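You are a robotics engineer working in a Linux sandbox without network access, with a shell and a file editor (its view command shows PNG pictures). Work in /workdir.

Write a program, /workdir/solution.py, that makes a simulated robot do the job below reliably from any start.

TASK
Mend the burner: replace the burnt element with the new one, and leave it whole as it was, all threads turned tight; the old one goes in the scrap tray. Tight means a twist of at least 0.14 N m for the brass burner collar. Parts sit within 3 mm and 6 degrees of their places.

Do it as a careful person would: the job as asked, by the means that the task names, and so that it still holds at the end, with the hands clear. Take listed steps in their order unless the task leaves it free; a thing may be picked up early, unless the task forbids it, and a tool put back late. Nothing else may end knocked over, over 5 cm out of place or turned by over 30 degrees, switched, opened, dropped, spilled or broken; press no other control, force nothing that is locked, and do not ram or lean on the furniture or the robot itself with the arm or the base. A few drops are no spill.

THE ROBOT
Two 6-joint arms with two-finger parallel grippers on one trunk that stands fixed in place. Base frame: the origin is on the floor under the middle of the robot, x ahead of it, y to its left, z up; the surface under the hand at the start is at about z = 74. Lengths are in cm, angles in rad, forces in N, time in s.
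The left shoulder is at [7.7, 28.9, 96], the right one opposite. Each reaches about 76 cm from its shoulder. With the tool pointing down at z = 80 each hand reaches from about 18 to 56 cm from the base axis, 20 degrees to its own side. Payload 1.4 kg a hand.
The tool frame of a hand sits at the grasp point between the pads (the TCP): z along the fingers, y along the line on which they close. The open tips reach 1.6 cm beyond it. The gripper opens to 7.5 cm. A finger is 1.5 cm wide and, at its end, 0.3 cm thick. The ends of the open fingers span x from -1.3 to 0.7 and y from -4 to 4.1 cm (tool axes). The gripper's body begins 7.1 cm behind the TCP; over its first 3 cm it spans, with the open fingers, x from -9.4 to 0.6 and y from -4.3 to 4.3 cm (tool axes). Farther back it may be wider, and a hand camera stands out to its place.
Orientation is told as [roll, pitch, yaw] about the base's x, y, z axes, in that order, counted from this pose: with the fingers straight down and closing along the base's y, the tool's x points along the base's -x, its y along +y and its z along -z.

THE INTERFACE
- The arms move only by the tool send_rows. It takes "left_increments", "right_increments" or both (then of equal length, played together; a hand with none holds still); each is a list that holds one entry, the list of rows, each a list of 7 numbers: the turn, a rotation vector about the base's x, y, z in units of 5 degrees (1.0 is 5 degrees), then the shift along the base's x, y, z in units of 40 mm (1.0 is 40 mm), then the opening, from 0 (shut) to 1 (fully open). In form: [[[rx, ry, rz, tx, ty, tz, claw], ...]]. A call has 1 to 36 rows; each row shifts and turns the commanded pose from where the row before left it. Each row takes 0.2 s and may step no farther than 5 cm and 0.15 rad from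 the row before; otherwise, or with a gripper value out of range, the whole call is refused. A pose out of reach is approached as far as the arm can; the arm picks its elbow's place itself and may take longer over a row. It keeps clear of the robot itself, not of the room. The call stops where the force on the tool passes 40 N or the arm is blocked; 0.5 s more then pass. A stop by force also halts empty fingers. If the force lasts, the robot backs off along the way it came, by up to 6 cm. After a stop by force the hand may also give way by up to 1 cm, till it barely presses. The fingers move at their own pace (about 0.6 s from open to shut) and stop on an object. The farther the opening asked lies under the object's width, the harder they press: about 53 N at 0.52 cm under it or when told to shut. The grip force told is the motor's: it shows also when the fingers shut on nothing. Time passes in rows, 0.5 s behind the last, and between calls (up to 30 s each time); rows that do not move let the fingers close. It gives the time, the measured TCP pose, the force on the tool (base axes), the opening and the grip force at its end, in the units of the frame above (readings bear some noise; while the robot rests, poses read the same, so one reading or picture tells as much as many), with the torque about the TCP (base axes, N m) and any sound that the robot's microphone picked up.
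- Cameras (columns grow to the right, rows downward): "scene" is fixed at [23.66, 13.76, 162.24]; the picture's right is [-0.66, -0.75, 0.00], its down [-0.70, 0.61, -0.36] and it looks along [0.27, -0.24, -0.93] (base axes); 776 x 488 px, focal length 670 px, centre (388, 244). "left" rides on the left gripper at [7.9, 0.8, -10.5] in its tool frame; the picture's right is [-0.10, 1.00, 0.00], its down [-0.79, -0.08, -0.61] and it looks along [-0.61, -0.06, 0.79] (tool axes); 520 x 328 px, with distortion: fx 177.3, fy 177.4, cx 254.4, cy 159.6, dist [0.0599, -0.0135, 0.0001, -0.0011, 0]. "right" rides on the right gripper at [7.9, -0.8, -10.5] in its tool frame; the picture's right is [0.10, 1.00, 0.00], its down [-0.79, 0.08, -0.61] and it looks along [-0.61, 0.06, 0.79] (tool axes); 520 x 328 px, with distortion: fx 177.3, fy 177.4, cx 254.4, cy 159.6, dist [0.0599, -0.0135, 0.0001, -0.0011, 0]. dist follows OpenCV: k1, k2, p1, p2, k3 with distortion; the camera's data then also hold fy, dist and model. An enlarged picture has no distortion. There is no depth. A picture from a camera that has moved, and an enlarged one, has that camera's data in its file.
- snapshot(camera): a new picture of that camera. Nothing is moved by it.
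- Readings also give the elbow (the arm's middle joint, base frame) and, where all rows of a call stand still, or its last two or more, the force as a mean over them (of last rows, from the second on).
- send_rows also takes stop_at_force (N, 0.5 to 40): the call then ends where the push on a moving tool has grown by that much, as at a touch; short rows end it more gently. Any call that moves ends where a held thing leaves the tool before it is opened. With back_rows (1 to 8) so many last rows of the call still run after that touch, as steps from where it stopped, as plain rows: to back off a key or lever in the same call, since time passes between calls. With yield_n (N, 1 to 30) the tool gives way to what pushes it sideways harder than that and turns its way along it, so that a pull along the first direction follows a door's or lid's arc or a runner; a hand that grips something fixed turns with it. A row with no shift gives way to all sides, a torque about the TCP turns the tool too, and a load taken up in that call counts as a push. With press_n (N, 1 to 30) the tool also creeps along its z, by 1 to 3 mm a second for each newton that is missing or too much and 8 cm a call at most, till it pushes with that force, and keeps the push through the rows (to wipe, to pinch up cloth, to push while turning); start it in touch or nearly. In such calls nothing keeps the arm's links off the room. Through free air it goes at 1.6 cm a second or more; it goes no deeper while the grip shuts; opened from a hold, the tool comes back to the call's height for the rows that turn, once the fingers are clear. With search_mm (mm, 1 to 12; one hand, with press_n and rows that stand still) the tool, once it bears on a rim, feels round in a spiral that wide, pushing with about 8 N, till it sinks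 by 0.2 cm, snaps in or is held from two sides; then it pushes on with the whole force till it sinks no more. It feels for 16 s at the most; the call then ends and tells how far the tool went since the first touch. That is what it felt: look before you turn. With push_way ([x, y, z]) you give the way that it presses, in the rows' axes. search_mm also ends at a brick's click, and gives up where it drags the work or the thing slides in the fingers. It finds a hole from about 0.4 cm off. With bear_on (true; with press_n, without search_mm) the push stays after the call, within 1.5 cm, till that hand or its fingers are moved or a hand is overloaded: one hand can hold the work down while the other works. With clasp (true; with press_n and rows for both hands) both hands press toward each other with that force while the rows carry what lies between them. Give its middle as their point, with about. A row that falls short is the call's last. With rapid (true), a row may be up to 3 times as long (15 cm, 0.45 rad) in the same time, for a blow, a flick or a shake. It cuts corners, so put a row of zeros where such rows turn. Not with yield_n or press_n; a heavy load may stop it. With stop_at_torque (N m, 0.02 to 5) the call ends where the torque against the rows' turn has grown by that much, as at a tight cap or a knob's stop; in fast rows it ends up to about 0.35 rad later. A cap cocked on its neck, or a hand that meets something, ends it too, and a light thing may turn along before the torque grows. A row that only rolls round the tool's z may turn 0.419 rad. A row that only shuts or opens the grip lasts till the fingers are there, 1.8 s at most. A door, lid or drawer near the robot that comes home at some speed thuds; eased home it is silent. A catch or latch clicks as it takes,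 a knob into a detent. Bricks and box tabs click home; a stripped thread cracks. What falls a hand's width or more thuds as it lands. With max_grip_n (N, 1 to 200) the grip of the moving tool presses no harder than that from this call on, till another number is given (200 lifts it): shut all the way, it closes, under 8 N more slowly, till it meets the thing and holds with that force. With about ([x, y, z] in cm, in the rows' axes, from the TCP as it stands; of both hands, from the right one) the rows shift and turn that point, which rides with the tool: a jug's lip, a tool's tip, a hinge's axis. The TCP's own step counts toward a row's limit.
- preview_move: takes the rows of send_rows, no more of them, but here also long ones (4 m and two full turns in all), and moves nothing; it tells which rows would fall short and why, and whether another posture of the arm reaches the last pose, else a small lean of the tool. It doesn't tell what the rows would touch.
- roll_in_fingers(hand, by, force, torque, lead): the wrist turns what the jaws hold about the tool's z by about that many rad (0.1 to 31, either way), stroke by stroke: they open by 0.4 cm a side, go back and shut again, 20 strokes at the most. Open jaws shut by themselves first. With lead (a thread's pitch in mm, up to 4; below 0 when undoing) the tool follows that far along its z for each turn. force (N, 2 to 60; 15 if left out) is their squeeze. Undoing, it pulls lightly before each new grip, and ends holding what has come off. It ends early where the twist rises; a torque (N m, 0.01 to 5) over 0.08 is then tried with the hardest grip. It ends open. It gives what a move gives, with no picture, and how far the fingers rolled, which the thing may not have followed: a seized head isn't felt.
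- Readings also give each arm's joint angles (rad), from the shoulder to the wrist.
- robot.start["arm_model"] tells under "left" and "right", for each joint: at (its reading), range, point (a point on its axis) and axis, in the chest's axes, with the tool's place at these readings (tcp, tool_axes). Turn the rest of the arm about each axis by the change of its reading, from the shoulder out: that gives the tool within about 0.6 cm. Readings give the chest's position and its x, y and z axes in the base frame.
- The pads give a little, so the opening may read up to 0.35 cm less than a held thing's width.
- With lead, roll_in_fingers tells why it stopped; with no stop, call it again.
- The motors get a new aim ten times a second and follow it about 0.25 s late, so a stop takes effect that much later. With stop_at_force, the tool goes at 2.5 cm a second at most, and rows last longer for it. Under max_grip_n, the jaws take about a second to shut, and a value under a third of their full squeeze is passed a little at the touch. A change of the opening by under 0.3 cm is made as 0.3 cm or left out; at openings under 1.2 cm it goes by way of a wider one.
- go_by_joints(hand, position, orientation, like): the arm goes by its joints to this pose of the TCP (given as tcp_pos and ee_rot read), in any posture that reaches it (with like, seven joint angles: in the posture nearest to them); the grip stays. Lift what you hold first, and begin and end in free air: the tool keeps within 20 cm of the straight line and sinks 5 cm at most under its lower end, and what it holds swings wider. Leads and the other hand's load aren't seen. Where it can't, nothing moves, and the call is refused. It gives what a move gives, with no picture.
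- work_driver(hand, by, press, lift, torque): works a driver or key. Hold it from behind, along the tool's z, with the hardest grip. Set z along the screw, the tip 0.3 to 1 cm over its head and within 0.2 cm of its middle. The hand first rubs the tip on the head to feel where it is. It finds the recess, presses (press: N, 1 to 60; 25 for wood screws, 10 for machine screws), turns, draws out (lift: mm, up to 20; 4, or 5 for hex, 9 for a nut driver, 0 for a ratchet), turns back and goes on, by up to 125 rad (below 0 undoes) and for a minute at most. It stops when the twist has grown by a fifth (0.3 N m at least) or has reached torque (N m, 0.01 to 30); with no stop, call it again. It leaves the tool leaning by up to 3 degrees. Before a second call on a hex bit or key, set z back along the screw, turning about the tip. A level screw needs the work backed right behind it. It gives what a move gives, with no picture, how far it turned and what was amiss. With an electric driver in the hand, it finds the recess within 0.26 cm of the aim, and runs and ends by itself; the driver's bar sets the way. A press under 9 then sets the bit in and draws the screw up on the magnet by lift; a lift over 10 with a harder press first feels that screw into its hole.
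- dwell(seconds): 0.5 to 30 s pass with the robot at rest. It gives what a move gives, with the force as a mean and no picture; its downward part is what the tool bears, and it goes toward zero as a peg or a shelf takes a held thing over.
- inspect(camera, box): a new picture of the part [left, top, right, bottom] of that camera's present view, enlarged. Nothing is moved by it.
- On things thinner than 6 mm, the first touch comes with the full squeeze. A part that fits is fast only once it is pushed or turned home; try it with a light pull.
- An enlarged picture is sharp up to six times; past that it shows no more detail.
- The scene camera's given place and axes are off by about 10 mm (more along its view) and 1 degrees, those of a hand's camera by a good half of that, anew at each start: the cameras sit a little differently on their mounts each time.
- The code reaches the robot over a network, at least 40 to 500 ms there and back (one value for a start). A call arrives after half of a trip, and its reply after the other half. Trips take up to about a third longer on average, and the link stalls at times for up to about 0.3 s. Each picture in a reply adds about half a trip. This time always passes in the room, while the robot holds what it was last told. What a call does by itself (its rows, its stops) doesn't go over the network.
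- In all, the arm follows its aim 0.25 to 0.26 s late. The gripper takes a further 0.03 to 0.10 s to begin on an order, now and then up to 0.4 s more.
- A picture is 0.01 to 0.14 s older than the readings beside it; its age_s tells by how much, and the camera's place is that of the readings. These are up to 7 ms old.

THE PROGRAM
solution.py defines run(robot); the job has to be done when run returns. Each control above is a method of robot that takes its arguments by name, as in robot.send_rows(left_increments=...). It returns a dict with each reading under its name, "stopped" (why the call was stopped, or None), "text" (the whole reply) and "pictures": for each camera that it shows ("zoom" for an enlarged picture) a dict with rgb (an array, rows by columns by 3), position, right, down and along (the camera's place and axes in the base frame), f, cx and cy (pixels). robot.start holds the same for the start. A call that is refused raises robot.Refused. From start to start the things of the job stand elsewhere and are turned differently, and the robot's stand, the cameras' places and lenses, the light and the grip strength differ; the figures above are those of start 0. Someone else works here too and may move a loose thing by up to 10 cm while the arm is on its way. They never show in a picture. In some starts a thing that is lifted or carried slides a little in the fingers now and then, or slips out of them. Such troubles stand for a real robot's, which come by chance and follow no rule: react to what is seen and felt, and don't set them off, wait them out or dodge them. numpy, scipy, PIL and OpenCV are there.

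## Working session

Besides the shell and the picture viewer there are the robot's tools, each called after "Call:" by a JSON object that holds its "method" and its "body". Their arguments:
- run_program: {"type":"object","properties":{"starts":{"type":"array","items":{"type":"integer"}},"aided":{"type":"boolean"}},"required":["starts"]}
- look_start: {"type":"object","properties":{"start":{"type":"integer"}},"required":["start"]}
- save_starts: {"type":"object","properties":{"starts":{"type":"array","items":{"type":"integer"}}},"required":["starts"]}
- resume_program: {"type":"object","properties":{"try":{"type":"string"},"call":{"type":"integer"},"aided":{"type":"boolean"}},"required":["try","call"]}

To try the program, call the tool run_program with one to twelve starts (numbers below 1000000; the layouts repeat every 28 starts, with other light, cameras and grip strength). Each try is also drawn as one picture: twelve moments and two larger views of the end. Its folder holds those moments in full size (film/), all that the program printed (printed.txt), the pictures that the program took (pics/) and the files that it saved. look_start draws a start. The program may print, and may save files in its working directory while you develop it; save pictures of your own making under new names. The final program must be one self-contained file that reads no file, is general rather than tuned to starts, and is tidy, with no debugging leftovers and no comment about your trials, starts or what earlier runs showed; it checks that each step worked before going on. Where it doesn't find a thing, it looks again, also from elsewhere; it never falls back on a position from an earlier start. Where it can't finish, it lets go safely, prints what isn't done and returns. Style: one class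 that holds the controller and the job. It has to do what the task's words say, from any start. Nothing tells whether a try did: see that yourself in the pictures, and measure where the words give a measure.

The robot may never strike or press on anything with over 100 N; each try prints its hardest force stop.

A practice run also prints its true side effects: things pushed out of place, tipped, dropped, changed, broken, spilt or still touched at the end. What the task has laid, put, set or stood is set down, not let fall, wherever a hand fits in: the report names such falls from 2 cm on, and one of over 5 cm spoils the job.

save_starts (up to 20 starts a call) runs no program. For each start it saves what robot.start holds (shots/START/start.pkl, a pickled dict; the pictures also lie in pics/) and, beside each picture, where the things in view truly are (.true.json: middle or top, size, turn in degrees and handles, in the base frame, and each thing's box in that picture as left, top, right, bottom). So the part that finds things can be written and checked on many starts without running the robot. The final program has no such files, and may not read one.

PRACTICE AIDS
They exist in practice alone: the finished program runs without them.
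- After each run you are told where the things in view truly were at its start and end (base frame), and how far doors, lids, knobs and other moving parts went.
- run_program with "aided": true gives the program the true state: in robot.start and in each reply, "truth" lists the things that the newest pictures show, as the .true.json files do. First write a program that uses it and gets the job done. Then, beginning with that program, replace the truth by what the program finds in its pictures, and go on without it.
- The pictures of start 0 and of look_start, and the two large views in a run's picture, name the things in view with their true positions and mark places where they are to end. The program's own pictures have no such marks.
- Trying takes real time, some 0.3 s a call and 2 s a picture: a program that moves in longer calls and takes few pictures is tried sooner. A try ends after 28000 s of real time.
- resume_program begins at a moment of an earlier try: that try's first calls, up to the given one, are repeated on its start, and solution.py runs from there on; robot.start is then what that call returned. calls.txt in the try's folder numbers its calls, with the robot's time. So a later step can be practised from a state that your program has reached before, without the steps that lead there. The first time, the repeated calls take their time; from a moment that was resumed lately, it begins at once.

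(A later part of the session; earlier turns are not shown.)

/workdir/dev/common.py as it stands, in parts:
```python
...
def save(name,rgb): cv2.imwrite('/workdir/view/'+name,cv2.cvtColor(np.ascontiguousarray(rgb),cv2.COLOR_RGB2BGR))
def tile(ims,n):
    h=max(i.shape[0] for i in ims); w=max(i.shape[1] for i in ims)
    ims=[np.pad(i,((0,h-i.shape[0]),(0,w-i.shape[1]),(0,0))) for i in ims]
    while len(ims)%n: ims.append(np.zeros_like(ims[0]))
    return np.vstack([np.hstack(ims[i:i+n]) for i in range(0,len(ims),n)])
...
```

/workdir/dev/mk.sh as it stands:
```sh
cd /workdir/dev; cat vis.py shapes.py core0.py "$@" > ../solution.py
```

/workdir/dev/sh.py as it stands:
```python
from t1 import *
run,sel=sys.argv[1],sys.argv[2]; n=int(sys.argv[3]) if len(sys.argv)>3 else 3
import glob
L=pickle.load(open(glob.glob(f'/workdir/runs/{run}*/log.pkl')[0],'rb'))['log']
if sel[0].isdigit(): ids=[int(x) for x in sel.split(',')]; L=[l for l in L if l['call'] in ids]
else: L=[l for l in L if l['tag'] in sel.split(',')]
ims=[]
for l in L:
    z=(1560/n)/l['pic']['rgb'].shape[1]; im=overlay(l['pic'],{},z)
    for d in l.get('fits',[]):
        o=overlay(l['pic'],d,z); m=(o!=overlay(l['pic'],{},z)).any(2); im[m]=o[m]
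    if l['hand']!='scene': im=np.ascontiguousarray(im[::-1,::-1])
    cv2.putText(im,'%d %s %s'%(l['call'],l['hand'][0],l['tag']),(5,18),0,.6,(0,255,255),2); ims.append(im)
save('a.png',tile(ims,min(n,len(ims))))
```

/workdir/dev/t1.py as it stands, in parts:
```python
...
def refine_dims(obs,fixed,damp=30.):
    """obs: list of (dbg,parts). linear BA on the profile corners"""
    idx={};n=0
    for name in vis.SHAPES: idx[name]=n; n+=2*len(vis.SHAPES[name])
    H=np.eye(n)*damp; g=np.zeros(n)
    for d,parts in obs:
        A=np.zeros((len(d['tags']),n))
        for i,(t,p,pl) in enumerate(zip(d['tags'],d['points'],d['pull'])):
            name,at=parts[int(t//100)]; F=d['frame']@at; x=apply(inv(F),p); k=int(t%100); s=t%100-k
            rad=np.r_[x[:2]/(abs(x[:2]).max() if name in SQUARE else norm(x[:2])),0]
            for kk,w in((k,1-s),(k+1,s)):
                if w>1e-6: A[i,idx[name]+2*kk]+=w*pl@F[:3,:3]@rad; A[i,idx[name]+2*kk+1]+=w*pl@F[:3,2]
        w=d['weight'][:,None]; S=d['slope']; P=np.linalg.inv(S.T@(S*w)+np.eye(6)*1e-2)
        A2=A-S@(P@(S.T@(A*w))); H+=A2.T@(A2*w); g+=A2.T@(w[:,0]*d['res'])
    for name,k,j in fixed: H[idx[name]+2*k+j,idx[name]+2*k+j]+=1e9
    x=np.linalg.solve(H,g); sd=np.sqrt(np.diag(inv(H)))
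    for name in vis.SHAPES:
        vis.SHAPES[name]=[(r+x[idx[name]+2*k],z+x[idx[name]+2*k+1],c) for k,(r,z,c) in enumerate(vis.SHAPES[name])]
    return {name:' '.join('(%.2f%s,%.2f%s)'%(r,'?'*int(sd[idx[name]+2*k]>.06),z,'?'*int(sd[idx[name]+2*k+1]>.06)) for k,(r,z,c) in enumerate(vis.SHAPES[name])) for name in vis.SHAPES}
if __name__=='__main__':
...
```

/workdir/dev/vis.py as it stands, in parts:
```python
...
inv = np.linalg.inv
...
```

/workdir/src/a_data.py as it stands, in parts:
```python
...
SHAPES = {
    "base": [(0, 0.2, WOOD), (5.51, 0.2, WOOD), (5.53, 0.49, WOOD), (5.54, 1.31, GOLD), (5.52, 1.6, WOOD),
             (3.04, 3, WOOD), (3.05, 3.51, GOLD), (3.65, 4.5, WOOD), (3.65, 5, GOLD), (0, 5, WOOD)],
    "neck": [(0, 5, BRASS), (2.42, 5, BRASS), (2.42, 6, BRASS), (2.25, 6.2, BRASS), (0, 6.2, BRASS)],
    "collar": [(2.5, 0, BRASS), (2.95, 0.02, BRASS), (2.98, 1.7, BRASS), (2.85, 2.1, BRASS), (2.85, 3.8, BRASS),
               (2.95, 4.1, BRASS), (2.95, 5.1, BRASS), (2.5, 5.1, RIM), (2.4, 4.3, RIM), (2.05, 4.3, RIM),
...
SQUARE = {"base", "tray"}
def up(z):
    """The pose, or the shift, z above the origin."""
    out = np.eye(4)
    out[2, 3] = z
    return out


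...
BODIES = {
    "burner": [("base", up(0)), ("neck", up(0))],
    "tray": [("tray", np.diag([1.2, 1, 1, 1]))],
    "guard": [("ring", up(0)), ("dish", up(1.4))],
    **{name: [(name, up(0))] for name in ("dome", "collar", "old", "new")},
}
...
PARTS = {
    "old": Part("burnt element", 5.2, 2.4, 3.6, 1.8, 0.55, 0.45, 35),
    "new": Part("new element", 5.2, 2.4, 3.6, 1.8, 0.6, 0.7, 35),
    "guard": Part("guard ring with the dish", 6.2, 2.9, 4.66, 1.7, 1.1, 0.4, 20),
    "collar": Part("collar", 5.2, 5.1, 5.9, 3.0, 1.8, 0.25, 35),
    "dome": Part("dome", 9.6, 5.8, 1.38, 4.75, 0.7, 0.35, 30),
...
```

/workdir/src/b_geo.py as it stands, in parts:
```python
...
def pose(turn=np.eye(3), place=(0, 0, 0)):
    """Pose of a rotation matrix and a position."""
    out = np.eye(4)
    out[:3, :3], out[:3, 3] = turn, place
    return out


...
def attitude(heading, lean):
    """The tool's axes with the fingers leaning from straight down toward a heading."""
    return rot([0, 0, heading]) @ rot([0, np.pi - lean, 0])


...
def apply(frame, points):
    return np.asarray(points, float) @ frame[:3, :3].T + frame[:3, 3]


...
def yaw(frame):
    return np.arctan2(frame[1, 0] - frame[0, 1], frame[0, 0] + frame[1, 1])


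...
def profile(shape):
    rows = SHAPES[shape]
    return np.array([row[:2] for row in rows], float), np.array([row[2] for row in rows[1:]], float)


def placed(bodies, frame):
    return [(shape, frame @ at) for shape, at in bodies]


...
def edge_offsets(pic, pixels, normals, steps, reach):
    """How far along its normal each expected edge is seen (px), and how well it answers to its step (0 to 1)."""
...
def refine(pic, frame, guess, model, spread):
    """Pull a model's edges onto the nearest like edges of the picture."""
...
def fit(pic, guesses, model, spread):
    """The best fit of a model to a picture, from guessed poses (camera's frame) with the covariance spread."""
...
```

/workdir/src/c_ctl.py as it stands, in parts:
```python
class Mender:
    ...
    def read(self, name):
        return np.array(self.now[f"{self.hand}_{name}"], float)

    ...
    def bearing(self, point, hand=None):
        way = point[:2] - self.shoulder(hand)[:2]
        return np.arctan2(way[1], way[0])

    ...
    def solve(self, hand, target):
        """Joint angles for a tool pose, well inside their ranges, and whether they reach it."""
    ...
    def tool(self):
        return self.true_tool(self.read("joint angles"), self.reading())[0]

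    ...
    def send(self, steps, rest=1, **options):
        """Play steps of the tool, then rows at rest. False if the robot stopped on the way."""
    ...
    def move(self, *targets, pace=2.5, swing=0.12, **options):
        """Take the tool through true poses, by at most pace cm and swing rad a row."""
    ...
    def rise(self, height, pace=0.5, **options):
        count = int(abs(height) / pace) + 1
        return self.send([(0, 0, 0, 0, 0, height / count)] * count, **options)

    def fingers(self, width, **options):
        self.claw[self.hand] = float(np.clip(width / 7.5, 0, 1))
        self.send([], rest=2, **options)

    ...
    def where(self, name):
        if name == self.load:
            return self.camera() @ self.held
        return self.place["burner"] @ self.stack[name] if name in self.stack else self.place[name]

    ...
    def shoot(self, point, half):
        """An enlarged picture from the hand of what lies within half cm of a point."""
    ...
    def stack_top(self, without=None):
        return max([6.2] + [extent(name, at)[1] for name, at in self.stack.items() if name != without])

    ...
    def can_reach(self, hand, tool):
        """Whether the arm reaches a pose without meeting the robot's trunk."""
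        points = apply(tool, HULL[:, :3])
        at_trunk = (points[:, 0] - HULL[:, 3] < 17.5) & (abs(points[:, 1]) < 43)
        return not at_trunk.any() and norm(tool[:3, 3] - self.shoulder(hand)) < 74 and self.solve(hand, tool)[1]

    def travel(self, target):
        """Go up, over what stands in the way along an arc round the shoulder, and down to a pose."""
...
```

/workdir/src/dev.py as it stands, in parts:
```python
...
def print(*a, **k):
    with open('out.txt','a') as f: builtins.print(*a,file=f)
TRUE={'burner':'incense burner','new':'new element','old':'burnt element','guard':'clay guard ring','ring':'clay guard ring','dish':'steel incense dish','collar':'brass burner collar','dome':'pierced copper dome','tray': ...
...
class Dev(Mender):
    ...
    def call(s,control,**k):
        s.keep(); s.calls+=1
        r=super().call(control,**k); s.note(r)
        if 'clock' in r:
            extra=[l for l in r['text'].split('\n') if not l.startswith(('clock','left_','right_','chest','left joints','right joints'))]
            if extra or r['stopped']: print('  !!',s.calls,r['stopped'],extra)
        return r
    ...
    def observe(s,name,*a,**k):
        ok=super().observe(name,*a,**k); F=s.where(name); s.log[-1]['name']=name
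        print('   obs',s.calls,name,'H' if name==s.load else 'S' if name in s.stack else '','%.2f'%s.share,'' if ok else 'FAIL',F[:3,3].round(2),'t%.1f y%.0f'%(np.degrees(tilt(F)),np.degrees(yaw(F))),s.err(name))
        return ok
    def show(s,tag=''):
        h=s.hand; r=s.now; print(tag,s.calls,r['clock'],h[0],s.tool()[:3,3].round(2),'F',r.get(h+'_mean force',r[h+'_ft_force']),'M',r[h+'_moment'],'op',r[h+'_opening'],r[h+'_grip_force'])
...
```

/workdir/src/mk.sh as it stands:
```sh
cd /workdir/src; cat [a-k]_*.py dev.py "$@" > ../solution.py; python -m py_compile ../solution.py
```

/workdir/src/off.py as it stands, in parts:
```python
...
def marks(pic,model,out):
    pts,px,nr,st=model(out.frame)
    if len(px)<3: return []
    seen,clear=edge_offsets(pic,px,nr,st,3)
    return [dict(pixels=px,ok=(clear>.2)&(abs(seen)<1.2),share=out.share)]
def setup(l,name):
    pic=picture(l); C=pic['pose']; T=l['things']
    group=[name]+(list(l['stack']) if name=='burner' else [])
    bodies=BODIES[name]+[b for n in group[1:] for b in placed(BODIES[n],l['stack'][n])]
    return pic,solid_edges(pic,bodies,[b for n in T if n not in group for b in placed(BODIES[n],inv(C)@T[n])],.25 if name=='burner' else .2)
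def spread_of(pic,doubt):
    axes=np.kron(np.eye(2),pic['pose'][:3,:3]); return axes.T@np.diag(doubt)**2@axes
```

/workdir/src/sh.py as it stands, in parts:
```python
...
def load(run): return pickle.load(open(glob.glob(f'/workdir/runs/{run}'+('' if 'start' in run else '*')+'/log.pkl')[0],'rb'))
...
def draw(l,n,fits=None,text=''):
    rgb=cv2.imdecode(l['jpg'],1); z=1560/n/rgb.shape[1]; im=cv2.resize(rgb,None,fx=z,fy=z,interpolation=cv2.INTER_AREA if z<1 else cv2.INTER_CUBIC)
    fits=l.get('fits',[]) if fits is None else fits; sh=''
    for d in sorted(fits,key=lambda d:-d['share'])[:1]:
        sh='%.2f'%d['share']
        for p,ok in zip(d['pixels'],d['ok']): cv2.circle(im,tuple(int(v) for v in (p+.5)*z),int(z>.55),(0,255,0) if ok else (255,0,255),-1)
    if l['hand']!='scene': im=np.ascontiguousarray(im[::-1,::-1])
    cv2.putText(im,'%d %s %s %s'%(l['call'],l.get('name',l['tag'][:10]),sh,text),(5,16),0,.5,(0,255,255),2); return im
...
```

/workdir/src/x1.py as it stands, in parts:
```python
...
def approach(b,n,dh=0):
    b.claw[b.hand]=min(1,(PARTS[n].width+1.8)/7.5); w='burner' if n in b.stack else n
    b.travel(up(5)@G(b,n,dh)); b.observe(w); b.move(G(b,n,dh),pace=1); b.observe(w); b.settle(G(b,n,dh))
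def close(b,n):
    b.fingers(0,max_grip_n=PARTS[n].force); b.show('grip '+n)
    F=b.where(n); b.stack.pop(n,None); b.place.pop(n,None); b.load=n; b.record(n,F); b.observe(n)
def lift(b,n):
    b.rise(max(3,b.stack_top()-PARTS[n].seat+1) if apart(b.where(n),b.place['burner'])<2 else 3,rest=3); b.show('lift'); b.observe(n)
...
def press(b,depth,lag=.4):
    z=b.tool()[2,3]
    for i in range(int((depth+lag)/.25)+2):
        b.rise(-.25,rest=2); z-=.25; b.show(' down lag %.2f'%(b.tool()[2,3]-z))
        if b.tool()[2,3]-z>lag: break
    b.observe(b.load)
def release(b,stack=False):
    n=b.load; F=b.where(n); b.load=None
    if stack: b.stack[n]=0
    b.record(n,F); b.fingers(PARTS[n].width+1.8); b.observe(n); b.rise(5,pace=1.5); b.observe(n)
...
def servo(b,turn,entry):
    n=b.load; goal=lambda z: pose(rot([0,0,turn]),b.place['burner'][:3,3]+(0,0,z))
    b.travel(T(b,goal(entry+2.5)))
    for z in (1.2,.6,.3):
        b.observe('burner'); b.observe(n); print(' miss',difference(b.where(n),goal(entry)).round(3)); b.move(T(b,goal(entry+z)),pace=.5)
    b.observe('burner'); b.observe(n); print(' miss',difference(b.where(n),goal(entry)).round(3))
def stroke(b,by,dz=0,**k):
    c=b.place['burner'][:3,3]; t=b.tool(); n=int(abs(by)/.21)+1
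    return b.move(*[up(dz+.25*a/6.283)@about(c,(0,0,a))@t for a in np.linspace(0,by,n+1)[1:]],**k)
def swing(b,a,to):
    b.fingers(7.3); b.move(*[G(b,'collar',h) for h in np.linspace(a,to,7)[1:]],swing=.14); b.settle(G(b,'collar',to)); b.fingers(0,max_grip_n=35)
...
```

```bash
cd /workdir/src && cat > x5.py <<'E'
exec(open('/workdir/src/x1.py').read().split('def job')[0])
RESUME=('019_start3',258)
def views(b,n):
    b.stack[n]=up(PARTS[n].seat); b.claw[b.hand]=1; top=b.stack_top(); c=b.place['burner'][:3,3]
    for dh,lean in ((-1.3,.8),(-1.2,.2),(0,.7),(0,.2),(1.2,.2),(1.3,.8)):
        h=b.bearing(c)+dh; t=pose(attitude(h,lean),c+(0,0,top+3.6))
        if not b.can_reach(b.hand,t): continue
        b.travel(t); b.observe('burner'); b.shoot(c+(0,0,top-2.5),4.5); b.log[-1]['name']='burner'
def job(b):
    b.move(pose(place=(.15,-.3,0))@b.tool()); b.observe('burner'); b.observe('new')
    press(b,1.6,1.2); b.observe('burner'); S=inv(b.place['burner'])@b.where('new'); print(S[:3,3])
    if S[2,3]>5.5: return
    b.rise(.5); release(b,True); views(b,'new')
    approach(b,'guard'); close(b,'guard'); lift(b,'guard')
    servo(b,yaw(b.place['burner']),7.6); b.rise(-1.2); press(b,1); release(b,True); views(b,'guard')
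    approach(b,'collar',1.1); close(b,'collar'); lift(b,'collar')
    F=b.where('collar'); servo(b,yaw(F)+b.bearing(b.place['burner'][:3,3])-b.bearing(F[:3,3]),9.1); b.rise(-2.8); press(b,1.5,.8); b.observe('burner'); b.observe('collar');print('MARK',b.calls)
E
sh mk.sh x5.py
```

```text
(no output)
```

Call:
{"method": "resume_program", "body": {"try": "019_start3", "call": 258, "aided": true}}

```text
start 3: the program ran to its end; ended at 687 s after 125 calls; force stops 0; side effects: ib collar is still touched; picture: runs/020_start3/film.png
truly, at the start (base frame, cm): incense burner middle [41.1, -12.4, 77.1], turned -110.0 degrees; new element middle [31.1, -42.3, 75.2], turned -106.0 degrees; pierced copper dome middle [41.1, -12.4, 86.5], turned -110.0 degrees; brass burner collar middle [41.1, -12.4, 81.7], turned -110.0 degrees; scrap tray top [37.3, 8.0, 74.4], turned -90.0 degrees; scrap tray middle [37.3, 8.0, 75.1], turned -90.0 degrees; spares block middle [37.3, -36.5, 74.8], turned -90.0 degrees; leaflet middle [60.7, -27.6, 87.3], turned -88.0 degrees; kohl pencil box middle [45.3, 27.5, 74.8], turned -93.0 degrees; pink mailer right inner wall middle [33.1, 35.1, 74.1], turned to 0.0 degrees (shut 90.0, open 0.0); pink mailer right wall top middle [33.1, 38.5, 74.1], turned to 0.0 degrees (shut 90.0, open 0.0); nose pin box middle [52.5, 30.0, 74.9], turned -86.0 degrees
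truly, at the end (base frame, cm): incense burner middle [41.1, -12.4, 77.1], turned -110.0 degrees; clay guard ring middle [41.2, -12.4, 81.1], turned -110.0 degrees; steel incense dish middle [41.3, -12.4, 82.4], turned -110.0 degrees; pierced copper dome middle [46.6, -26.5, 76.9], turned -131.0 degrees; brass burner collar middle [41.1, -12.4, 82.5], turned -136.0 degrees; burnt element middle [37.3, 7.3, 75.6], turned -87.0 degrees; scrap tray top [37.3, 8.0, 74.4], turned -90.0 degrees; scrap tray middle [37.3, 8.0, 75.1], turned -90.0 degrees; leaflet middle [61.0, -28.0, 87.3], turned -88.0 degrees; spares block middle [37.3, -36.5, 74.8], turned -90.0 degrees; pink mailer right inner wall middle [33.1, 35.1, 74.1], turned to 0.0 degrees (shut 90.0, open 0.0); pink mailer right wall top middle [33.1, 38.5, 74.1], turned to 0.0 degrees (shut 90.0, open 0.0); pink mailer right outer wall middle [33.1, 42.0, 74.1], turned to -0.0 degrees (shut 90.0, open 0.0); kohl pencil box middle [45.3, 27.5, 74.8], turned -93.0 degrees; pink mailer right front ear middle [24.4, 43.0, 74.1], turned to -0.0 degrees (shut 90.0, open 0.0); pink mailer right back ear middle [41.7, 43.0, 74.1], turned to 0.0 degrees (shut 90.0, open 0.0)
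truly, parts that move: pink mailer right inner wall turns from 90 (shut) to 0 (open) degrees: 0 at the start, 0 to 0 on the way, 0 at the end; pink mailer right wall top turns from 90 (shut) to 0 (open) degrees: 0 at the start, 0 to 0 on the way, 0 at the end; pink mailer right outer wall turns from 90 (shut) to 0 (open) degrees: -0 at the start, -0 to -0 on the way, -0 at the end; pink mailer right back ear turns from 90 (shut) to 0 (open) degrees: 0 at the start, 0 to 0 on the way, 0 at the end; pink mailer right front ear turns from 90 (shut) to 0 (open) degrees: -0 at the start, -0 to -0 on the way, -0 at the end
```

```bash
cd /workdir/src && cut -c1-150 /workdir/runs/020_start3/out.txt | head -26; tail -9 /workdir/runs/020_start3/out.txt
```

```text
   obs 260 burner  0.75  [ 41.51 -12.03  74.  ] t0.1 y-109 true [41.1, -12.5, 77.1] t0 y-110 err [ 0.41  0.47 -0.  ]
   obs 261 new H 0.85  [ 41.5  -12.12  80.09] t0.3 y-109 true [41.0, -12.3, 81.4] t1 y-109 err [ 0.5   0.18 -0.11]
 down lag 0.18 262 499.1 r [ 41.18 -11.56  82.96] F [0.76, 1.21, -0.03] M [-0.01, -0.01, 0.0] op 3.48 57.8
 down lag 0.31 263 500.6 r [ 41.22 -11.62  82.83] F [1.24, 0.91, 0.17] M [-0.03, -0.03, -0.04] op 3.48 57.8
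 down lag 0.40 264 502.2 r [ 41.19 -11.7   82.68] F [0.48, 0.79, 0.33] M [-0.03, -0.03, -0.01] op 3.44 57.8
 down lag 0.40 265 503.9 r [ 41.17 -11.67  82.43] F [-0.87, -1.2, 0.57] M [-0.08, -0.04, -0.01] op 3.48 59.7
 down lag 0.40 266 505.5 r [ 41.2  -11.67  82.18] F [-0.78, -0.45, 0.34] M [-0.05, -0.01, 0.05] op 3.48 57.7
 down lag 0.55 267 507.1 r [ 41.24 -11.69  82.07] F [-0.3, -0.04, 0.74] M [-0.03, -0.05, 0.0] op 3.48 59.2
 down lag 0.78 268 508.7 r [ 41.27 -11.7   82.05] F [0.03, 0.83, 2.39] M [0.0, -0.09, -0.06] op 3.44 57.6
 down lag 1.02 269 510.3 r [ 41.29 -11.71  82.04] F [-0.18, 0.8, 2.86] M [0.0, -0.01, -0.01] op 3.44 57.1
 down lag 1.26 270 511.9 r [ 41.29 -11.7   82.03] F [0.26, 1.36, 4.58] M [-0.01, -0.03, 0.01] op 3.44 57.8
   obs 271 new H 0.87  [ 41.72 -12.25  79.1 ] t0.7 y-109 true [41.2, -12.4, 80.4] t1 y-109 err [ 0.5   0.15 -0.1 ]
   obs 272 burner  0.78  [ 41.49 -12.02  74.  ] t0.1 y-109 true [41.1, -12.5, 77.1] t0 y-110 err [ 0.39  0.47 -0.  ]
[0.11999827 0.27321707 5.11680527]
   obs 275 new S 0.82  [ 41.64 -12.21  79.15] t0.5 y-109 true [41.2, -12.4, 80.4] t0 y-109 err [ 0.43  0.2  -0.05]
   obs 277 new S 0.86  [ 41.63 -12.11  79.11] t0.4 y-109 true [41.2, -12.4, 80.4] t0 y-109 err [ 0.43  0.3  -0.09]
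   obs 279 burner  0.75  [ 41.48 -11.99  74.  ] t0.1 y-109 true [41.1, -12.5, 77.1] t0 y-110 err [ 0.38  0.5  -0.  ]
   obs 282 burner  0.90  [ 41.51 -12.    74.  ] t0.1 y-109 true [41.1, -12.5, 77.1] t0 y-110 err [ 0.41  0.5  -0.  ]
   obs 285 burner  0.83  [ 41.49 -11.97  74.  ] t0.1 y-109 true [41.1, -12.5, 77.1] t0 y-110 err [0.4  0.53 0.  ]
   obs 288 burner  0.83  [ 41.54 -11.88  74.  ] t0.1 y-109 true [41.1, -12.5, 77.1] t0 y-110 err [0.44 0.61 0.  ]
   obs 291 burner  0.77  [ 41.52 -11.92  74.  ] t0.1 y-109 true [41.1, -12.5, 77.1] t0 y-110 err [0.42 0.58 0.  ]
   obs 294 burner  0.76  [ 41.5  -11.91  74.  ] t0.1 y-109 true [41.1, -12.5, 77.1] t0 y-110 err [0.41 0.58 0.  ]
   obs 298 guard  0.89  [51.81 -2.07 74.31] t0.5 y-105 true [51.6, -2.8, 74.9] t0 y-106 err [0.21 0.73 0.26]
   obs 300 guard  0.87  [51.82 -2.08 74.22] t0.5 y-105 true [51.6, -2.8, 74.9] t0 y-106 err [0.23 0.72 0.17]
grip guard 304 565.7 r [51.71 -2.15 76.76] F [0.25, 0.42, -0.43] M [-0.02, 0.0, 0.04] op 4.66 15.9
   obs 305 guard H 0.91  [51.75 -2.12 74.26] t0.7 y-105 true [51.5, -2.7, 74.9] t0 y-105 err [0.26 0.58 0.21]
 down lag 0.21 377 679.3 r [ 41.46 -11.79  82.82] F [-1.11, 0.29, 1.33] M [0.0, -0.4, -0.01] op 5.85 34.9
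 down lag 0.45 378 680.9 r [ 41.48 -11.81  82.81] F [-1.94, 0.27, 2.5] M [-0.05, -0.47, -0.02] op 5.85 34.8
 down lag 0.68 379 682.7 r [ 41.46 -11.78  82.79] F [-0.85, 0.59, 5.56] M [-0.01, -0.55, 0.04] op 5.85 35.0
 down lag 0.92 380 684.3 r [ 41.46 -11.79  82.78] F [1.12, 1.06, 6.14] M [-0.03, -0.4, 0.02] op 5.85 34.9
   obs 381 collar H 0.62  [ 41.44 -11.9   79.9 ] t0.0 y-155 true [41.1, -12.4, 82.5] t0 y-136 err [ 0.34  0.5  -0.05]
   obs 382 burner  0.86  [ 41.48 -11.9   74.01] t0.1 y-109 true [41.1, -12.4, 77.1] t0 y-110 err [0.38 0.49 0.01]
   obs 383 collar H 0.66  [ 41.45 -11.9   79.96] t0.0 y-155 true [41.1, -12.4, 82.5] t0 y-136 err [0.35 0.5  0.01]
MARK 383
END calls 383 clock 684.3 real 210 cpu 11
```

```bash
cd /workdir/src && cat > x6.py <<'E'
exec(open('/workdir/src/x1.py').read().split('def job')[0])
RESUME=('020_start3',383)
def job(b):
    stroke(b,-1.8); b.show('first'); b.observe('collar')
    b.load=None; b.stack['collar']=up(5.9)
    for k in range(16):
        if k==0: b.rise(.7)
        swing(b,-1.1,1.1); b.show('regrip'); print('MARK',b.calls)
        ok=stroke(b,-2.2,stop_at_torque=.2); b.show('stroke %d'%k); b.observe('collar')
        z=b.stack['collar'][2,3]; b.stack['collar']=up(z)
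        if not ok: break
    for i in range(14):
        b.send([(0,0,-.03,0,0,0)],rest=2); b.shoot(b.place['burner'][:3,3]+(0,0,5),8) if i%3==1 else 0
        b.show('  tight %.1f %s %s'%(np.degrees(b.read('ee_rot')[2]),b.tr[TRUE['collar']]['yaw'],b.tr[TRUE['burner']]['yaw']))
E
sh mk.sh x6.py
```

```text
(no output)
```

Call:
{"method": "resume_program", "body": {"try": "020_start3", "call": 383, "aided": true}}

```text
start 3: the program ran to its end; ended at 870 s after 80 calls; force stops 0; side effects: ib collar is still touched; picture: runs/021_start3/film.png
truly, at the start (base frame, cm): incense burner middle [41.1, -12.4, 77.1], turned -110.0 degrees; new element middle [31.1, -42.3, 75.2], turned -106.0 degrees; pierced copper dome middle [41.1, -12.4, 86.5], turned -110.0 degrees; brass burner collar middle [41.1, -12.4, 81.7], turned -110.0 degrees; scrap tray top [37.3, 8.0, 74.4], turned -90.0 degrees; scrap tray middle [37.3, 8.0, 75.1], turned -90.0 degrees; spares block middle [37.3, -36.5, 74.8], turned -90.0 degrees; leaflet middle [60.7, -27.6, 87.3], turned -88.0 degrees; kohl pencil box middle [45.3, 27.5, 74.8], turned -93.0 degrees; pink mailer right inner wall middle [33.1, 35.1, 74.1], turned to 0.0 degrees (shut 90.0, open 0.0); pink mailer right wall top middle [33.1, 38.5, 74.1], turned to 0.0 degrees (shut 90.0, open 0.0); nose pin box middle [52.5, 30.0, 74.9], turned -86.0 degrees
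truly, at the end (base frame, cm): incense burner middle [40.8, -12.2, 77.1], turned -121.0 degrees; new element middle [40.9, -12.1, 80.4], turned -121.0 degrees; clay guard ring middle [41.0, -12.1, 81.1], turned -120.0 degrees; steel incense dish middle [41.0, -12.1, 82.4], turned -120.0 degrees; pierced copper dome middle [46.6, -26.5, 76.9], turned -131.0 degrees; brass burner collar middle [40.8, -12.2, 81.7], turned -146.0 degrees; burnt element middle [37.3, 7.3, 75.6], turned -87.0 degrees; scrap tray top [37.3, 8.0, 74.4], turned -90.0 degrees; scrap tray middle [37.3, 8.0, 75.1], turned -90.0 degrees; leaflet middle [61.0, -28.0, 87.3], turned -88.0 degrees; spares block middle [37.3, -36.5, 74.8], turned -90.0 degrees; pink mailer right inner wall middle [33.1, 35.1, 74.1], turned to 0.0 degrees (shut 90.0, open 0.0); pink mailer right wall top middle [33.1, 38.5, 74.1], turned to 0.0 degrees (shut 90.0, open 0.0); pink mailer right outer wall middle [33.1, 42.0, 74.1], turned to -0.0 degrees (shut 90.0, open 0.0); kohl pencil box middle [45.3, 27.5, 74.8], turned -93.0 degrees; pink mailer right front ear middle [24.4, 43.0, 74.1], turned to -0.0 degrees (shut 90.0, open 0.0)
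truly, parts that move: pink mailer right inner wall turns from 90 (shut) to 0 (open) degrees: 0 at the start, 0 to 0 on the way, 0 at the end; pink mailer right wall top turns from 90 (shut) to 0 (open) degrees: 0 at the start, 0 to 0 on the way, 0 at the end; pink mailer right outer wall turns from 90 (shut) to 0 (open) degrees: -0 at the start, -0 to -0 on the way, -0 at the end; pink mailer right front ear turns from 90 (shut) to 0 (open) degrees: -0 at the start, -0 to -0 on the way, -0 at the end; pink mailer right back ear turns from 90 (shut) to 0 (open) degrees: 0 at the start, 0 to 0 on the way, 0 at the end
```

```bash
cd /workdir/src && cut -c1-250 /workdir/runs/021_start3/out.txt
```

```text
first 384 691.8 r [ 41.62 -11.93  82.72] F [-2.0, -1.8, 3.7] M [0.01, 0.02, 0.07] op 5.85 34.1
   obs 385 collar H 0.64  [ 41.51 -11.9   79.85] t0.3 y103 true [41.1, -12.4, 82.4] t0 y122 err [ 0.42  0.5  -0.  ]
regrip 391 705.4 r [ 41.4  -11.8   82.59] F [0.62, 0.12, 0.06] M [-0.09, -0.05, 0.0] op 5.77 34.8
MARK 391
stroke 0 392 712.3 r [ 41.51 -11.94  82.5 ] F [-0.3, -1.2, -0.3] M [0.34, -0.39, 0.04] op 5.77 35.9
   obs 393 collar S 0.71  [ 41.51 -11.92  79.8 ] t0.3 y-109 true [41.1, -12.4, 82.3] t0 y-3 err [0.42 0.47 0.05]
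regrip 399 725.7 r [ 41.37 -11.93  82.32] F [-0.07, -0.52, -0.18] M [0.07, -0.19, 0.0] op 5.85 35.0
MARK 399
stroke 1 400 732.2 r [ 41.34 -11.85  82.23] F [-2.0, -1.8, -0.4] M [0.07, -0.2, 0.02] op 5.85 35.2
   obs 401 collar S 0.74  [ 41.48 -11.92  79.7 ] t0.4 y-109 true [41.1, -12.4, 82.2] t0 y-129 err [0.38 0.46 0.05]
regrip 405 742.8 r [ 41.37 -11.89  82.48] F [-1.97, -1.14, 0.24] M [0.11, -0.32, -0.02] op 5.81 36.0
MARK 405
stroke 2 406 749.3 r [ 41.38 -11.81  82.36] F [-1.7, -1.0, -0.8] M [0.45, -0.14, 0.04] op 5.81 35.1
   obs 407 collar S 0.71  [ 41.47 -11.87  79.6 ] t0.2 y-109 true [41.1, -12.4, 82.2] t0 y106 err [ 0.38  0.53 -0.05]
regrip 413 762.9 r [ 41.38 -11.78  82.44] F [0.89, 0.23, 0.07] M [-0.04, 0.26, 0.04] op 5.81 35.6
MARK 413
stroke 3 414 768.9 r [ 41.52 -11.89  82.37] F [-3.7, -1.3, 0.1] M [0.23, -0.28, 0.07] op 5.81 35.0
   obs 415 collar S 0.71  [ 41.5  -11.89  79.54] t0.3 y-109 true [41.2, -12.4, 82.1] t0 y-21 err [ 0.31  0.52 -0.01]
regrip 419 779.5 r [ 41.4  -11.84  82.37] F [0.76, 0.06, 0.54] M [0.01, 0.09, 0.01] op 5.85 36.1
MARK 419
stroke 4 420 786.4 r [ 41.45 -11.88  82.29] F [-2.4, -2.6, -1.0] M [0.4, -0.14, 0.01] op 5.85 35.5
   obs 421 collar S 0.73  [ 41.47 -11.88  79.44] t0.2 y-109 true [41.1, -12.4, 82.0] t0 y-146 err [ 0.38  0.51 -0.01]
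regrip 427 800.0 r [ 41.37 -11.7   82.46] F [3.25, 1.13, -0.36] M [-0.18, 0.5, 0.02] op 5.77 34.1
MARK 427
stroke 5 428 806.5 r [ 41.58 -11.99  82.39] F [-2.9, -1.8, -0.4] M [0.28, -0.4, 0.02] op 5.77 34.6
   obs 429 collar S 0.76  [ 41.51 -11.93  79.4 ] t0.2 y-109 true [41.1, -12.4, 81.9] t0 y88 err [0.41 0.47 0.05]
regrip 435 819.9 r [ 41.31 -11.78  82.09] F [1.02, 0.27, -0.05] M [0.02, 0.26, 0.04] op 5.85 34.9
MARK 435
stroke 6 436 825.9 r [ 41.46 -11.9   82.03] F [-2.8, -1.3, -0.6] M [0.36, -0.27, 0.02] op 5.85 34.5
   obs 437 collar S 0.74  [ 41.51 -11.93  79.31] t0.1 y-109 true [41.1, -12.4, 81.8] t0 y-38 err [0.42 0.47 0.06]
regrip 442 837.9 r [ 41.39 -11.94  82.16] F [-1.75, -1.11, 0.29] M [0.11, -0.19, -0.01] op 5.81 34.9
MARK 442
  !! 443 stopped in row 17 (right hand): the torque grew by the amount asked; the commanded pose is now the measured one ['stopped in row 17 (right hand): the torque grew by the amount asked; the commanded pose is now the measured one']
stroke 7 443 843.4 r [ 41.32 -11.85  82.1 ] F [1.8, 0.3, -0.2] M [0.02, -0.03, -0.09] op 5.81 34.7
   obs 444 collar S 0.66  [ 41.46 -11.85  79.2 ] t0.2 y-109 true [41.1, -12.4, 81.7] t0 y-129 err [0.37 0.55 0.05]
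  tight -3.8 -129.0 -110.0 445 845.9 r [ 41.34 -11.87  82.09] F [-1.64, -1.95, -0.01] M [0.24, 0.05, 0.15] op 5.81 34.5
  tight -5.5 -129.0 -110.0 447 847.5 r [ 41.23 -11.86  82.09] F [-1.1, -2.01, -0.03] M [0.1, 0.01, 0.2] op 5.77 33.8
  tight -6.9 -130.0 -110.0 448 849.8 r [ 41.24 -11.87  82.09] F [-0.66, -1.83, 0.04] M [0.25, 0.1, 0.21] op 5.77 33.3
  tight -8.4 -131.0 -110.0 449 851.4 r [ 41.24 -11.87  82.09] F [-2.2, -2.4, -0.01] M [0.29, 0.02, 0.24] op 5.77 33.3
  tight -10.2 -133.0 -111.0 451 852.9 r [ 41.2  -11.9   82.09] F [-2.44, -2.52, 0.07] M [0.27, -0.02, 0.24] op 5.77 32.9
  tight -11.9 -135.0 -111.0 452 855.3 r [ 41.2  -11.89  82.1 ] F [-2.53, -2.33, -0.17] M [0.32, -0.1, 0.23] op 5.77 33.2
  tight -13.4 -136.0 -111.0 453 856.9 r [ 41.21 -11.91  82.09] F [-0.55, -1.67, 0.03] M [0.35, -0.1, 0.22] op 5.77 33.5
  tight -14.6 -138.0 -112.0 455 858.5 r [ 41.19 -11.85  82.09] F [0.61, -1.05, 0.41] M [0.23, 0.04, 0.34] op 5.77 33.5
  tight -15.8 -138.0 -113.0 456 860.8 r [ 41.18 -11.87  82.09] F [2.3, 0.18, 0.39] M [0.05, 0.05, 0.45] op 5.77 32.7
  tight -17.7 -140.0 -114.0 457 862.3 r [ 41.16 -11.84  82.09] F [-0.95, -1.25, -0.08] M [0.12, -0.04, 0.37] op 5.77 33.4
  tight -19.2 -142.0 -116.0 459 863.9 r [ 41.13 -11.81  82.09] F [-1.18, -1.53, 0.73] M [0.11, -0.07, 0.45] op 5.77 33.4
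  tight -20.9 -143.0 -117.0 460 866.2 r [ 41.09 -11.81  82.1 ] F [-0.86, -0.89, -0.09] M [0.03, -0.01, 0.44] op 5.77 32.9
  tight -22.5 -145.0 -119.0 461 867.7 r [ 41.06 -11.76  82.11] F [2.71, 0.92, 0.15] M [0.01, 0.07, 0.5] op 5.77 32.8
  tight -24.3 -146.0 -121.0 463 869.3 r [ 41.05 -11.72  82.08] F [-2.4, -1.34, 0.05] M [0.15, -0.24, 0.4] op 5.77 32.6
END calls 463 clock 869.3 real 267 cpu 3
```

```bash
cd /workdir/src && cat > x7.py <<'E'
exec(open('/workdir/src/x1.py').read().split('def job')[0])
RESUME=('021_start3',463)
def step(b,a):
    b.send([(0,0,a,0,0,0)],rest=1); M=[b.read('moment')[2]]
    for i in range(2): b.call('dwell',seconds=.5); M.append(b.read('moment')[2])
    b.shoot(b.place['burner'][:3,3]+(0,0,5),8)
    print(b.calls,'hand %.1f rel %s base %s'%(np.degrees(b.read('ee_rot')[2]),b.tr[TRUE['collar']]['yaw']-b.tr[TRUE['burner']]['yaw'],b.tr[TRUE['burner']]['yaw']),np.array(M),'%.2f'%np.mean(M),b.read('ft_force'))
def job(b):
    for i in range(12): step(b,.05)
    print(b.now['text']); print(b.tr[TRUE['collar']])
    b.fingers(0,max_grip_n=200); b.rise(-2.5); print('pressed')
    for i in range(20): step(b,-.05)
    print(b.now['text'])
E
sh mk.sh x7.py
```

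```text
(no output)
```

Call:
{"method": "resume_program", "body": {"try": "021_start3", "call": 463, "aided": true}}

```text
start 3: the program ran to its end; ended at 1038 s after 130 calls; force stops 0; side effects: ib collar is still touched; picture: runs/022_start3/film.png
truly, at the start (base frame, cm): incense burner middle [41.1, -12.4, 77.1], turned -110.0 degrees; new element middle [31.1, -42.3, 75.2], turned -106.0 degrees; pierced copper dome middle [41.1, -12.4, 86.5], turned -110.0 degrees; brass burner collar middle [41.1, -12.4, 81.7], turned -110.0 degrees; scrap tray top [37.3, 8.0, 74.4], turned -90.0 degrees; scrap tray middle [37.3, 8.0, 75.1], turned -90.0 degrees; spares block middle [37.3, -36.5, 74.8], turned -90.0 degrees; leaflet middle [60.7, -27.6, 87.3], turned -88.0 degrees; kohl pencil box middle [45.3, 27.5, 74.8], turned -93.0 degrees; pink mailer right inner wall middle [33.1, 35.1, 74.1], turned to 0.0 degrees (shut 90.0, open 0.0); pink mailer right wall top middle [33.1, 38.5, 74.1], turned to 0.0 degrees (shut 90.0, open 0.0); nose pin box middle [52.5, 30.0, 74.9], turned -86.0 degrees
truly, at the end (base frame, cm): incense burner middle [41.2, -12.3, 77.1], turned -139.0 degrees; steel incense dish middle [41.4, -12.2, 82.4], turned -137.0 degrees; pierced copper dome middle [46.6, -26.5, 76.9], turned -131.0 degrees; brass burner collar middle [41.2, -12.3, 81.7], turned -165.0 degrees; burnt element middle [37.3, 7.3, 75.6], turned -87.0 degrees; scrap tray top [37.3, 8.0, 74.4], turned -90.0 degrees; scrap tray middle [37.3, 8.0, 75.1], turned -90.0 degrees; leaflet middle [61.0, -28.0, 87.3], turned -88.0 degrees; spares block middle [37.3, -36.5, 74.8], turned -90.0 degrees; pink mailer right inner wall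 middle [33.1, 35.1, 74.1], turned to 0.0 degrees (shut 90.0, open 0.0); pink mailer right wall top middle [33.1, 38.5, 74.1], turned to 0.0 degrees (shut 90.0, open 0.0); pink mailer right outer wall middle [33.1, 42.0, 74.1], turned to -0.0 degrees (shut 90.0, open 0.0); kohl pencil box middle [45.3, 27.5, 74.8], turned -93.0 degrees; pink mailer right front ear middle [24.4, 43.0, 74.1], turned to -0.0 degrees (shut 90.0, open 0.0); pink mailer right back ear middle [41.7, 43.0, 74.1], turned to 0.0 degrees (shut 90.0, open 0.0); nose pin box middle [52.5, 30.0, 74.9], turned -86.0 degrees
truly, parts that move: pink mailer right inner wall turns from 90 (shut) to 0 (open) degrees: 0 at the start, 0 to 0 on the way, 0 at the end; pink mailer right wall top turns from 90 (shut) to 0 (open) degrees: 0 at the start, 0 to 0 on the way, 0 at the end; pink mailer right outer wall turns from 90 (shut) to 0 (open) degrees: -0 at the start, -0 to -0 on the way, -0 at the end; pink mailer right front ear turns from 90 (shut) to 0 (open) degrees: -0 at the start, -0 to -0 on the way, -0 at the end; pink mailer right back ear turns from 90 (shut) to 0 (open) degrees: 0 at the start, 0 to 0 on the way, 0 at the end
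```

```bash
cd /workdir/src && cut -c1-250 /workdir/runs/022_start3/out.txt | grep -v "^left\|^chest"
```

```text
467 hand -24.2 rel -25.0 base -121.0 [-0.04 -0.05 -0.01] -0.03 [-0.2  0.   0.1]
471 hand -23.0 rel -24.0 base -121.0 [-0.21 -0.22 -0.17] -0.20 [-0.2  0.   1.5]
475 hand -20.6 rel -22.0 base -121.0 [-0.21 -0.24 -0.22] -0.22 [-1.9  1.4  0.2]
479 hand -17.4 rel -20.0 base -120.0 [-0.25 -0.26 -0.2 ] -0.24 [-1.8  0.2  0.3]
483 hand -14.6 rel -17.0 base -120.0 [-0.2  -0.21 -0.22] -0.21 [1.  1.4 1.4]
487 hand -11.5 rel -14.0 base -120.0 [-0.19 -0.17 -0.16] -0.17 [-0.8  0.4 -0.6]
491 hand -8.6 rel -11.0 base -120.0 [-0.17 -0.16 -0.14] -0.16 [-2.5 -0.7  0.2]
495 hand -5.3 rel -8.0 base -120.0 [-0.12 -0.1  -0.11] -0.11 [2.3 1.6 0.5]
499 hand -2.4 rel -5.0 base -120.0 [-0.17 -0.12 -0.13] -0.14 [1.  1.3 1.1]
503 hand 0.8 rel -1.0 base -120.0 [-0.12 -0.05 -0.06] -0.08 [ 0.8  1.6 -0.5]
507 hand 3.7 rel 2.0 base -120.0 [-0.06 -0.01 -0.11] -0.06 [0.8 1.2 0.6]
511 hand 6.4 rel 4.0 base -120.0 [-0.02 -0.05 -0.03] -0.03 [1.3 0.7 3.9]
clock: 931.3
right_tcp_pos: [40.84, -12.31, 82.05]
right_ee_rot: [-0.017, -0.203, 0.112]
right_ft_force: [1.3, 0.7, 3.9]
right_mean force: [0.96, 0.95, 2.79]
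right_moment: [0.17, -0.05, -0.03]
right_opening: 5.77
right_grip_force: 32.3
right_joint angles: [0.468, 0.576, 0.0, 1.716, 0.668, 1.658, 0.351]
right_elbow: [20.59, -22.61, 118.1]
{'name': 'brass burner collar', 'centre': [40.8, -12.2, 81.7], 'size': [5.9, 5.9, 5.1], 'yaw': -116.0, 'tilt': 0, 'foot_top_z': [79.2, 84.3]}
pressed
517 hand 4.9 rel 3.0 base -120.0 [0.08 0.05 0.04] 0.06 [-2.6 -0.6 11.4]
521 hand 2.2 rel 0.0 base -120.0 [0.05 0.08 0.02] 0.05 [-4.  -1.3 11. ]
525 hand -0.5 rel -3.0 base -120.0 [0.06 0.08 0.09] 0.08 [-3.3 -2.  12. ]
529 hand -2.8 rel -5.0 base -120.0 [0.03 0.12 0.07] 0.07 [-4.5 -2.1 12.4]
533 hand -5.5 rel -8.0 base -120.0 [0.11 0.09 0.12] 0.11 [-3.6 -2.1 12.2]
537 hand -8.1 rel -10.0 base -120.0 [0.13 0.1  0.13] 0.12 [-3.4 -0.9 13.2]
541 hand -10.8 rel -13.0 base -120.0 [0.15 0.16 0.17] 0.16 [-4.  -1.9 13.3]
545 hand -13.6 rel -16.0 base -120.0 [0.22 0.14 0.16] 0.17 [-4.  -0.5 12.3]
549 hand -16.3 rel -18.0 base -120.0 [0.23 0.17 0.17] 0.19 [-4.  -1.6 11.8]
553 hand -19.2 rel -21.0 base -120.0 [0.25 0.26 0.21] 0.24 [-3.  -1.8 12.4]
557 hand -21.7 rel -24.0 base -120.0 [0.24 0.2  0.2 ] 0.21 [-4.  -2.  11.4]
561 hand -23.9 rel -26.0 base -120.0 [0.5  0.39 0.39] 0.43 [-2.1 -1.  10.9]
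565 hand -24.3 rel -26.0 base -120.0 [0.8  0.74 0.75] 0.76 [-1.7 -2.6 13. ]
569 hand -26.5 rel -26.0 base -122.0 [0.9  0.9  0.85] 0.88 [-2.8 -2.5 12.3]
573 hand -29.6 rel -26.0 base -125.0 [0.85 0.89 0.85] 0.86 [-3.1 -2.9 11.2]
577 hand -32.3 rel -26.0 base -128.0 [0.84 0.82 0.86] 0.84 [-3.3 -1.2 11.5]
581 hand -34.9 rel -26.0 base -130.0 [0.85 0.85 0.84] 0.85 [-2.4 -1.3 12. ]
585 hand -37.9 rel -26.0 base -133.0 [0.89 0.86 0.85] 0.87 [-1.6 -1.1 11.5]
589 hand -40.9 rel -26.0 base -136.0 [0.8  0.87 0.88] 0.85 [-0.7 -1.9 10.6]
593 hand -44.2 rel -26.0 base -139.0 [0.9  0.83 0.79] 0.84 [-2.3 -2.6  9.3]
clock: 1037.4
right_tcp_pos: [41.35, -12.29, 81.89]
right_ee_rot: [-0.021, -0.244, -0.771]
right_ft_force: [-2.3, -2.6, 9.3]
right_mean force: [-2.19, -2.11, 9.2]
right_moment: [-0.06, -0.12, 0.79]
right_opening: 5.77
right_grip_force: 58.5
right_joint angles: [0.463, 0.602, 0.0, 1.674, 0.803, 1.808, 1.229]
right_elbow: [21.2, -22.5, 117.83]
END calls 593 clock 1037.4 real 368 cpu 1
```

```bash
cd /workdir/src && cat > o2.py <<'E'
from off import *
import os
L=[l for r in('015','018','019','020','021') for l in load(r)['log'] if l.get('name') and not(r=='015' and (l['call']>236 or 60<l['call']<165)) and not(r=='019' and (l['call']==272 or l['call']>272 and l['name']=='burner')) and not (r=='020' and l['call']>380 and l['name']=='burner')]
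L=[l for l in L if l['name']!='burner' or not l['load']]
for l in L:
    if l['name']=='burner': l['stack']={n:up(PARTS[n].seat) for n in l['stack']}
    l['F']=inv(l['pic']['pose'])@l['things'][l['name']]
    l['p'],l['m']=setup(l,l['name'])
print(len(L),{n:sum(l['name']==n for l in L) for n in BODIES})
names=['base','neck','collar','dome','ring','dish','new']
idx={};k=0
for n in names: idx[n]=k; k+=2*len(SHAPES[n])
idx['old']=idx['new']; N=k
x0=np.concatenate([profile(n)[0].ravel() for n in names]); x=x0.copy(); sd=np.full(N,.04); sd[0::2][x0[0::2]==0]=1e-4
for n,i,c in (('base',1,0),('base',4,0),('base',8,1),('collar',6,0),('collar',6,1),('collar',1,1)): sd[idx[n]+2*i+c]=.004
def setx():
    for n in idx: SHAPES[n]=[(x[idx[n]+2*i],x[idx[n]+2*i+1],r[2]) for i,r in enumerate(SHAPES[n])]
for it in range(int(sys.argv[1])):
    H=np.diag(1/sd**2); g=(x0-x)/sd**2; shares={}
    for l in L:
        pic,model,name=l['p'],l['m'],l['name']; sp=spread_of(pic,[.03,.03,.03 if name=='burner' else .001,.5,.5,.5])
        out=(fit(pic,[l['F']],model,sp) if it==0 else refine(pic,l['F'],l['F'],model,sp)); l['F']=F=out.frame; l['out']=out; pic['maps']={}; shares.setdefault(name,[]).append(out.share)
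        if out.share<.5: continue
        P,px,nr,st=model(F); seen,clear=edge_offsets(pic,px,nr,st,4)
        pull=np.c_[nr,-(nr*P[:,:2]).sum(1)/P[:,2]]*pic['f']/P[:,2:]
        A=np.c_[np.cross(P-F[:3,3],pull),pull]; B=np.zeros((len(P),N)); extra=[]
        bodies=[(s,a,'') for s,a in BODIES[name]]+([(s,a,n) for n in l['stack'] for s,a in placed(BODIES[n],l['stack'][n])] if name=='burner' else [])
        own={}
        for s,at,part in bodies:
            M=F@at; q=apply(inv(M),P); r=abs(q[:,:2]).max(1) if s in SQUARE else norm(q[:,:2],axis=1); c=profile(s)[0]; pl=pull@M[:3,:3]
            dr=(pl[:,:2]*q[:,:2]).sum(1)/r; dz=pl[:,2]; done=B.any(1)
            for i in range(len(c)-1):
                d=c[i+1]-c[i]; t=np.clip((np.c_[r,q[:,2]]-c[i])@d/(d@d),0,1); on=(norm(np.c_[r,q[:,2]]-c[i]-t[:,None]*d,axis=1)<1e-4)&~done; done|=on
                for j,w in((i,1-t),(i+1,t)): B[on,idx[s]+2*j]+=(w*dr)[on]; B[on,idx[s]+2*j+1]+=(w*dz)[on]
                if part: own.setdefault(part,np.zeros((len(P),2)))[on]=pl[on,:2]
        A=np.hstack([A,*own.values()]); pr=np.diag([1/.05**2]*3+[1]*3+[1/.02**2]*2*len(own))
        w=clear/(1+(seen/2)**2)**2/2**2
        AA=inv(A.T@(A*w[:,None])+pr); AB=A.T@(B*w[:,None])
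        H+=B.T@(B*w[:,None])-AB.T@AA@AB; g+=B.T@(w*seen)-AB.T@AA@(A.T@(w*seen))
    print({n:round(np.mean(v),3) for n,v in shares.items()})
    if it<int(sys.argv[1])-1: x+=np.linalg.solve(H,g); setx()
s=np.sqrt(np.diag(inv(H)))/sd
for n in names: print(n,' '.join('(%.2f%s,%.2f%s)'%(x[idx[n]+2*i],'?'*int(s[idx[n]+2*i]>.6),x[idx[n]+2*i+1],'?'*int(s[idx[n]+2*i+1]>.6)) for i in range(len(SHAPES[n]))))
sel=[[l for l in L if l['name']==n][i] for n,i in(('new',8),('guard',3),('collar',4),('collar',-1),('dome',1),('burner',-1),('burner',-13),('burner',-19),('burner',6))]
save('a.png',tile([draw(l,3,marks(l['p'],l['m'],l['out'])) for l in sel],3))
E
time python o2.py 6
```

```text
131 {'burner': 37, 'tray': 0, 'guard': 28, 'dome': 6, 'collar': 35, 'old': 6, 'new': 19}
{'burner': np.float64(0.761), 'dome': np.float64(0.809), 'collar': np.float64(0.767), 'guard': np.float64(0.92), 'old': np.float64(0.813), 'new': np.float64(0.838)}
{'burner': np.float64(0.787), 'dome': np.float64(0.81), 'collar': np.float64(0.818), 'guard': np.float64(0.741), 'old': np.float64(0.837), 'new': np.float64(0.865)}
{'burner': np.float64(0.803), 'dome': np.float64(0.79), 'collar': np.float64(0.813), 'guard': np.float64(0.929), 'old': np.float64(0.839), 'new': np.float64(0.861)}
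{'burner': np.float64(0.808), 'dome': np.float64(0.785), 'collar': np.float64(0.822), 'guard': np.float64(0.929), 'old': np.float64(0.838), 'new': np.float64(0.862)}
{'burner': np.float64(0.811), 'dome': np.float64(0.796), 'collar': np.float64(0.827), 'guard': np.float64(0.929), 'old': np.float64(0.837), 'new': np.float64(0.864)}
{'burner': np.float64(0.811), 'dome': np.float64(0.798), 'collar': np.float64(0.825), 'guard': np.float64(0.929), 'old': np.float64(0.835), 'new': np.float64(0.864)}
base (-0.00?,0.20?) (5.50?,0.23?) (5.52,0.42?) (5.54,1.31?) (5.52?,1.59) (3.04,3.02) (3.05,3.52) (3.67,4.50) (3.63,5.00?) (0.00?,5.00?)
neck (0.00?,5.00?) (2.49,5.01) (2.51,5.98) (2.34,6.28) (0.00?,6.20?)
collar (2.58?,0.06?) (2.96,0.02?) (2.99,1.69?) (2.85,2.10?) (2.83,3.80?) (2.89,4.10?) (2.95?,5.10?) (2.52,5.05) (2.40?,4.30?) (2.00,4.28) (2.06,3.94) (2.45?,3.90?) (2.58?,0.06?)
dome (0.00?,0.00?) (2.30?,0.00?) (2.40?,0.70?) (2.91,0.68) (2.81,1.53?) (2.52,2.18?) (1.89?,2.98?) (1.05?,3.50?) (0.39?,3.76?) (0.67,4.18?) (0.68,5.28) (0.20,5.79?) (0.00?,5.80?)
ring (1.90?,-0.00?) (2.34,0.03) (2.34,1.80) (1.90?,1.70?) (1.90?,0.00?)
dish (0.00?,0.00?) (1.80?,0.00?) (1.80?,0.30?) (2.34,0.40) (2.34,1.59) (2.05,1.56) (2.05?,0.50?) (0.00?,0.50?)
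new (-0.00?,1.00?) (1.67,1.03) (1.80,1.13) (1.80,2.30) (1.71,2.38) (1.27,2.40) (1.13,2.40) (0.87,2.40) (0.72,2.40) (0.46,2.40) (0.32,2.40) (0.00?,2.40?)
real	1m45.847s
user	2m47.046s
sys	0m2.137s
```

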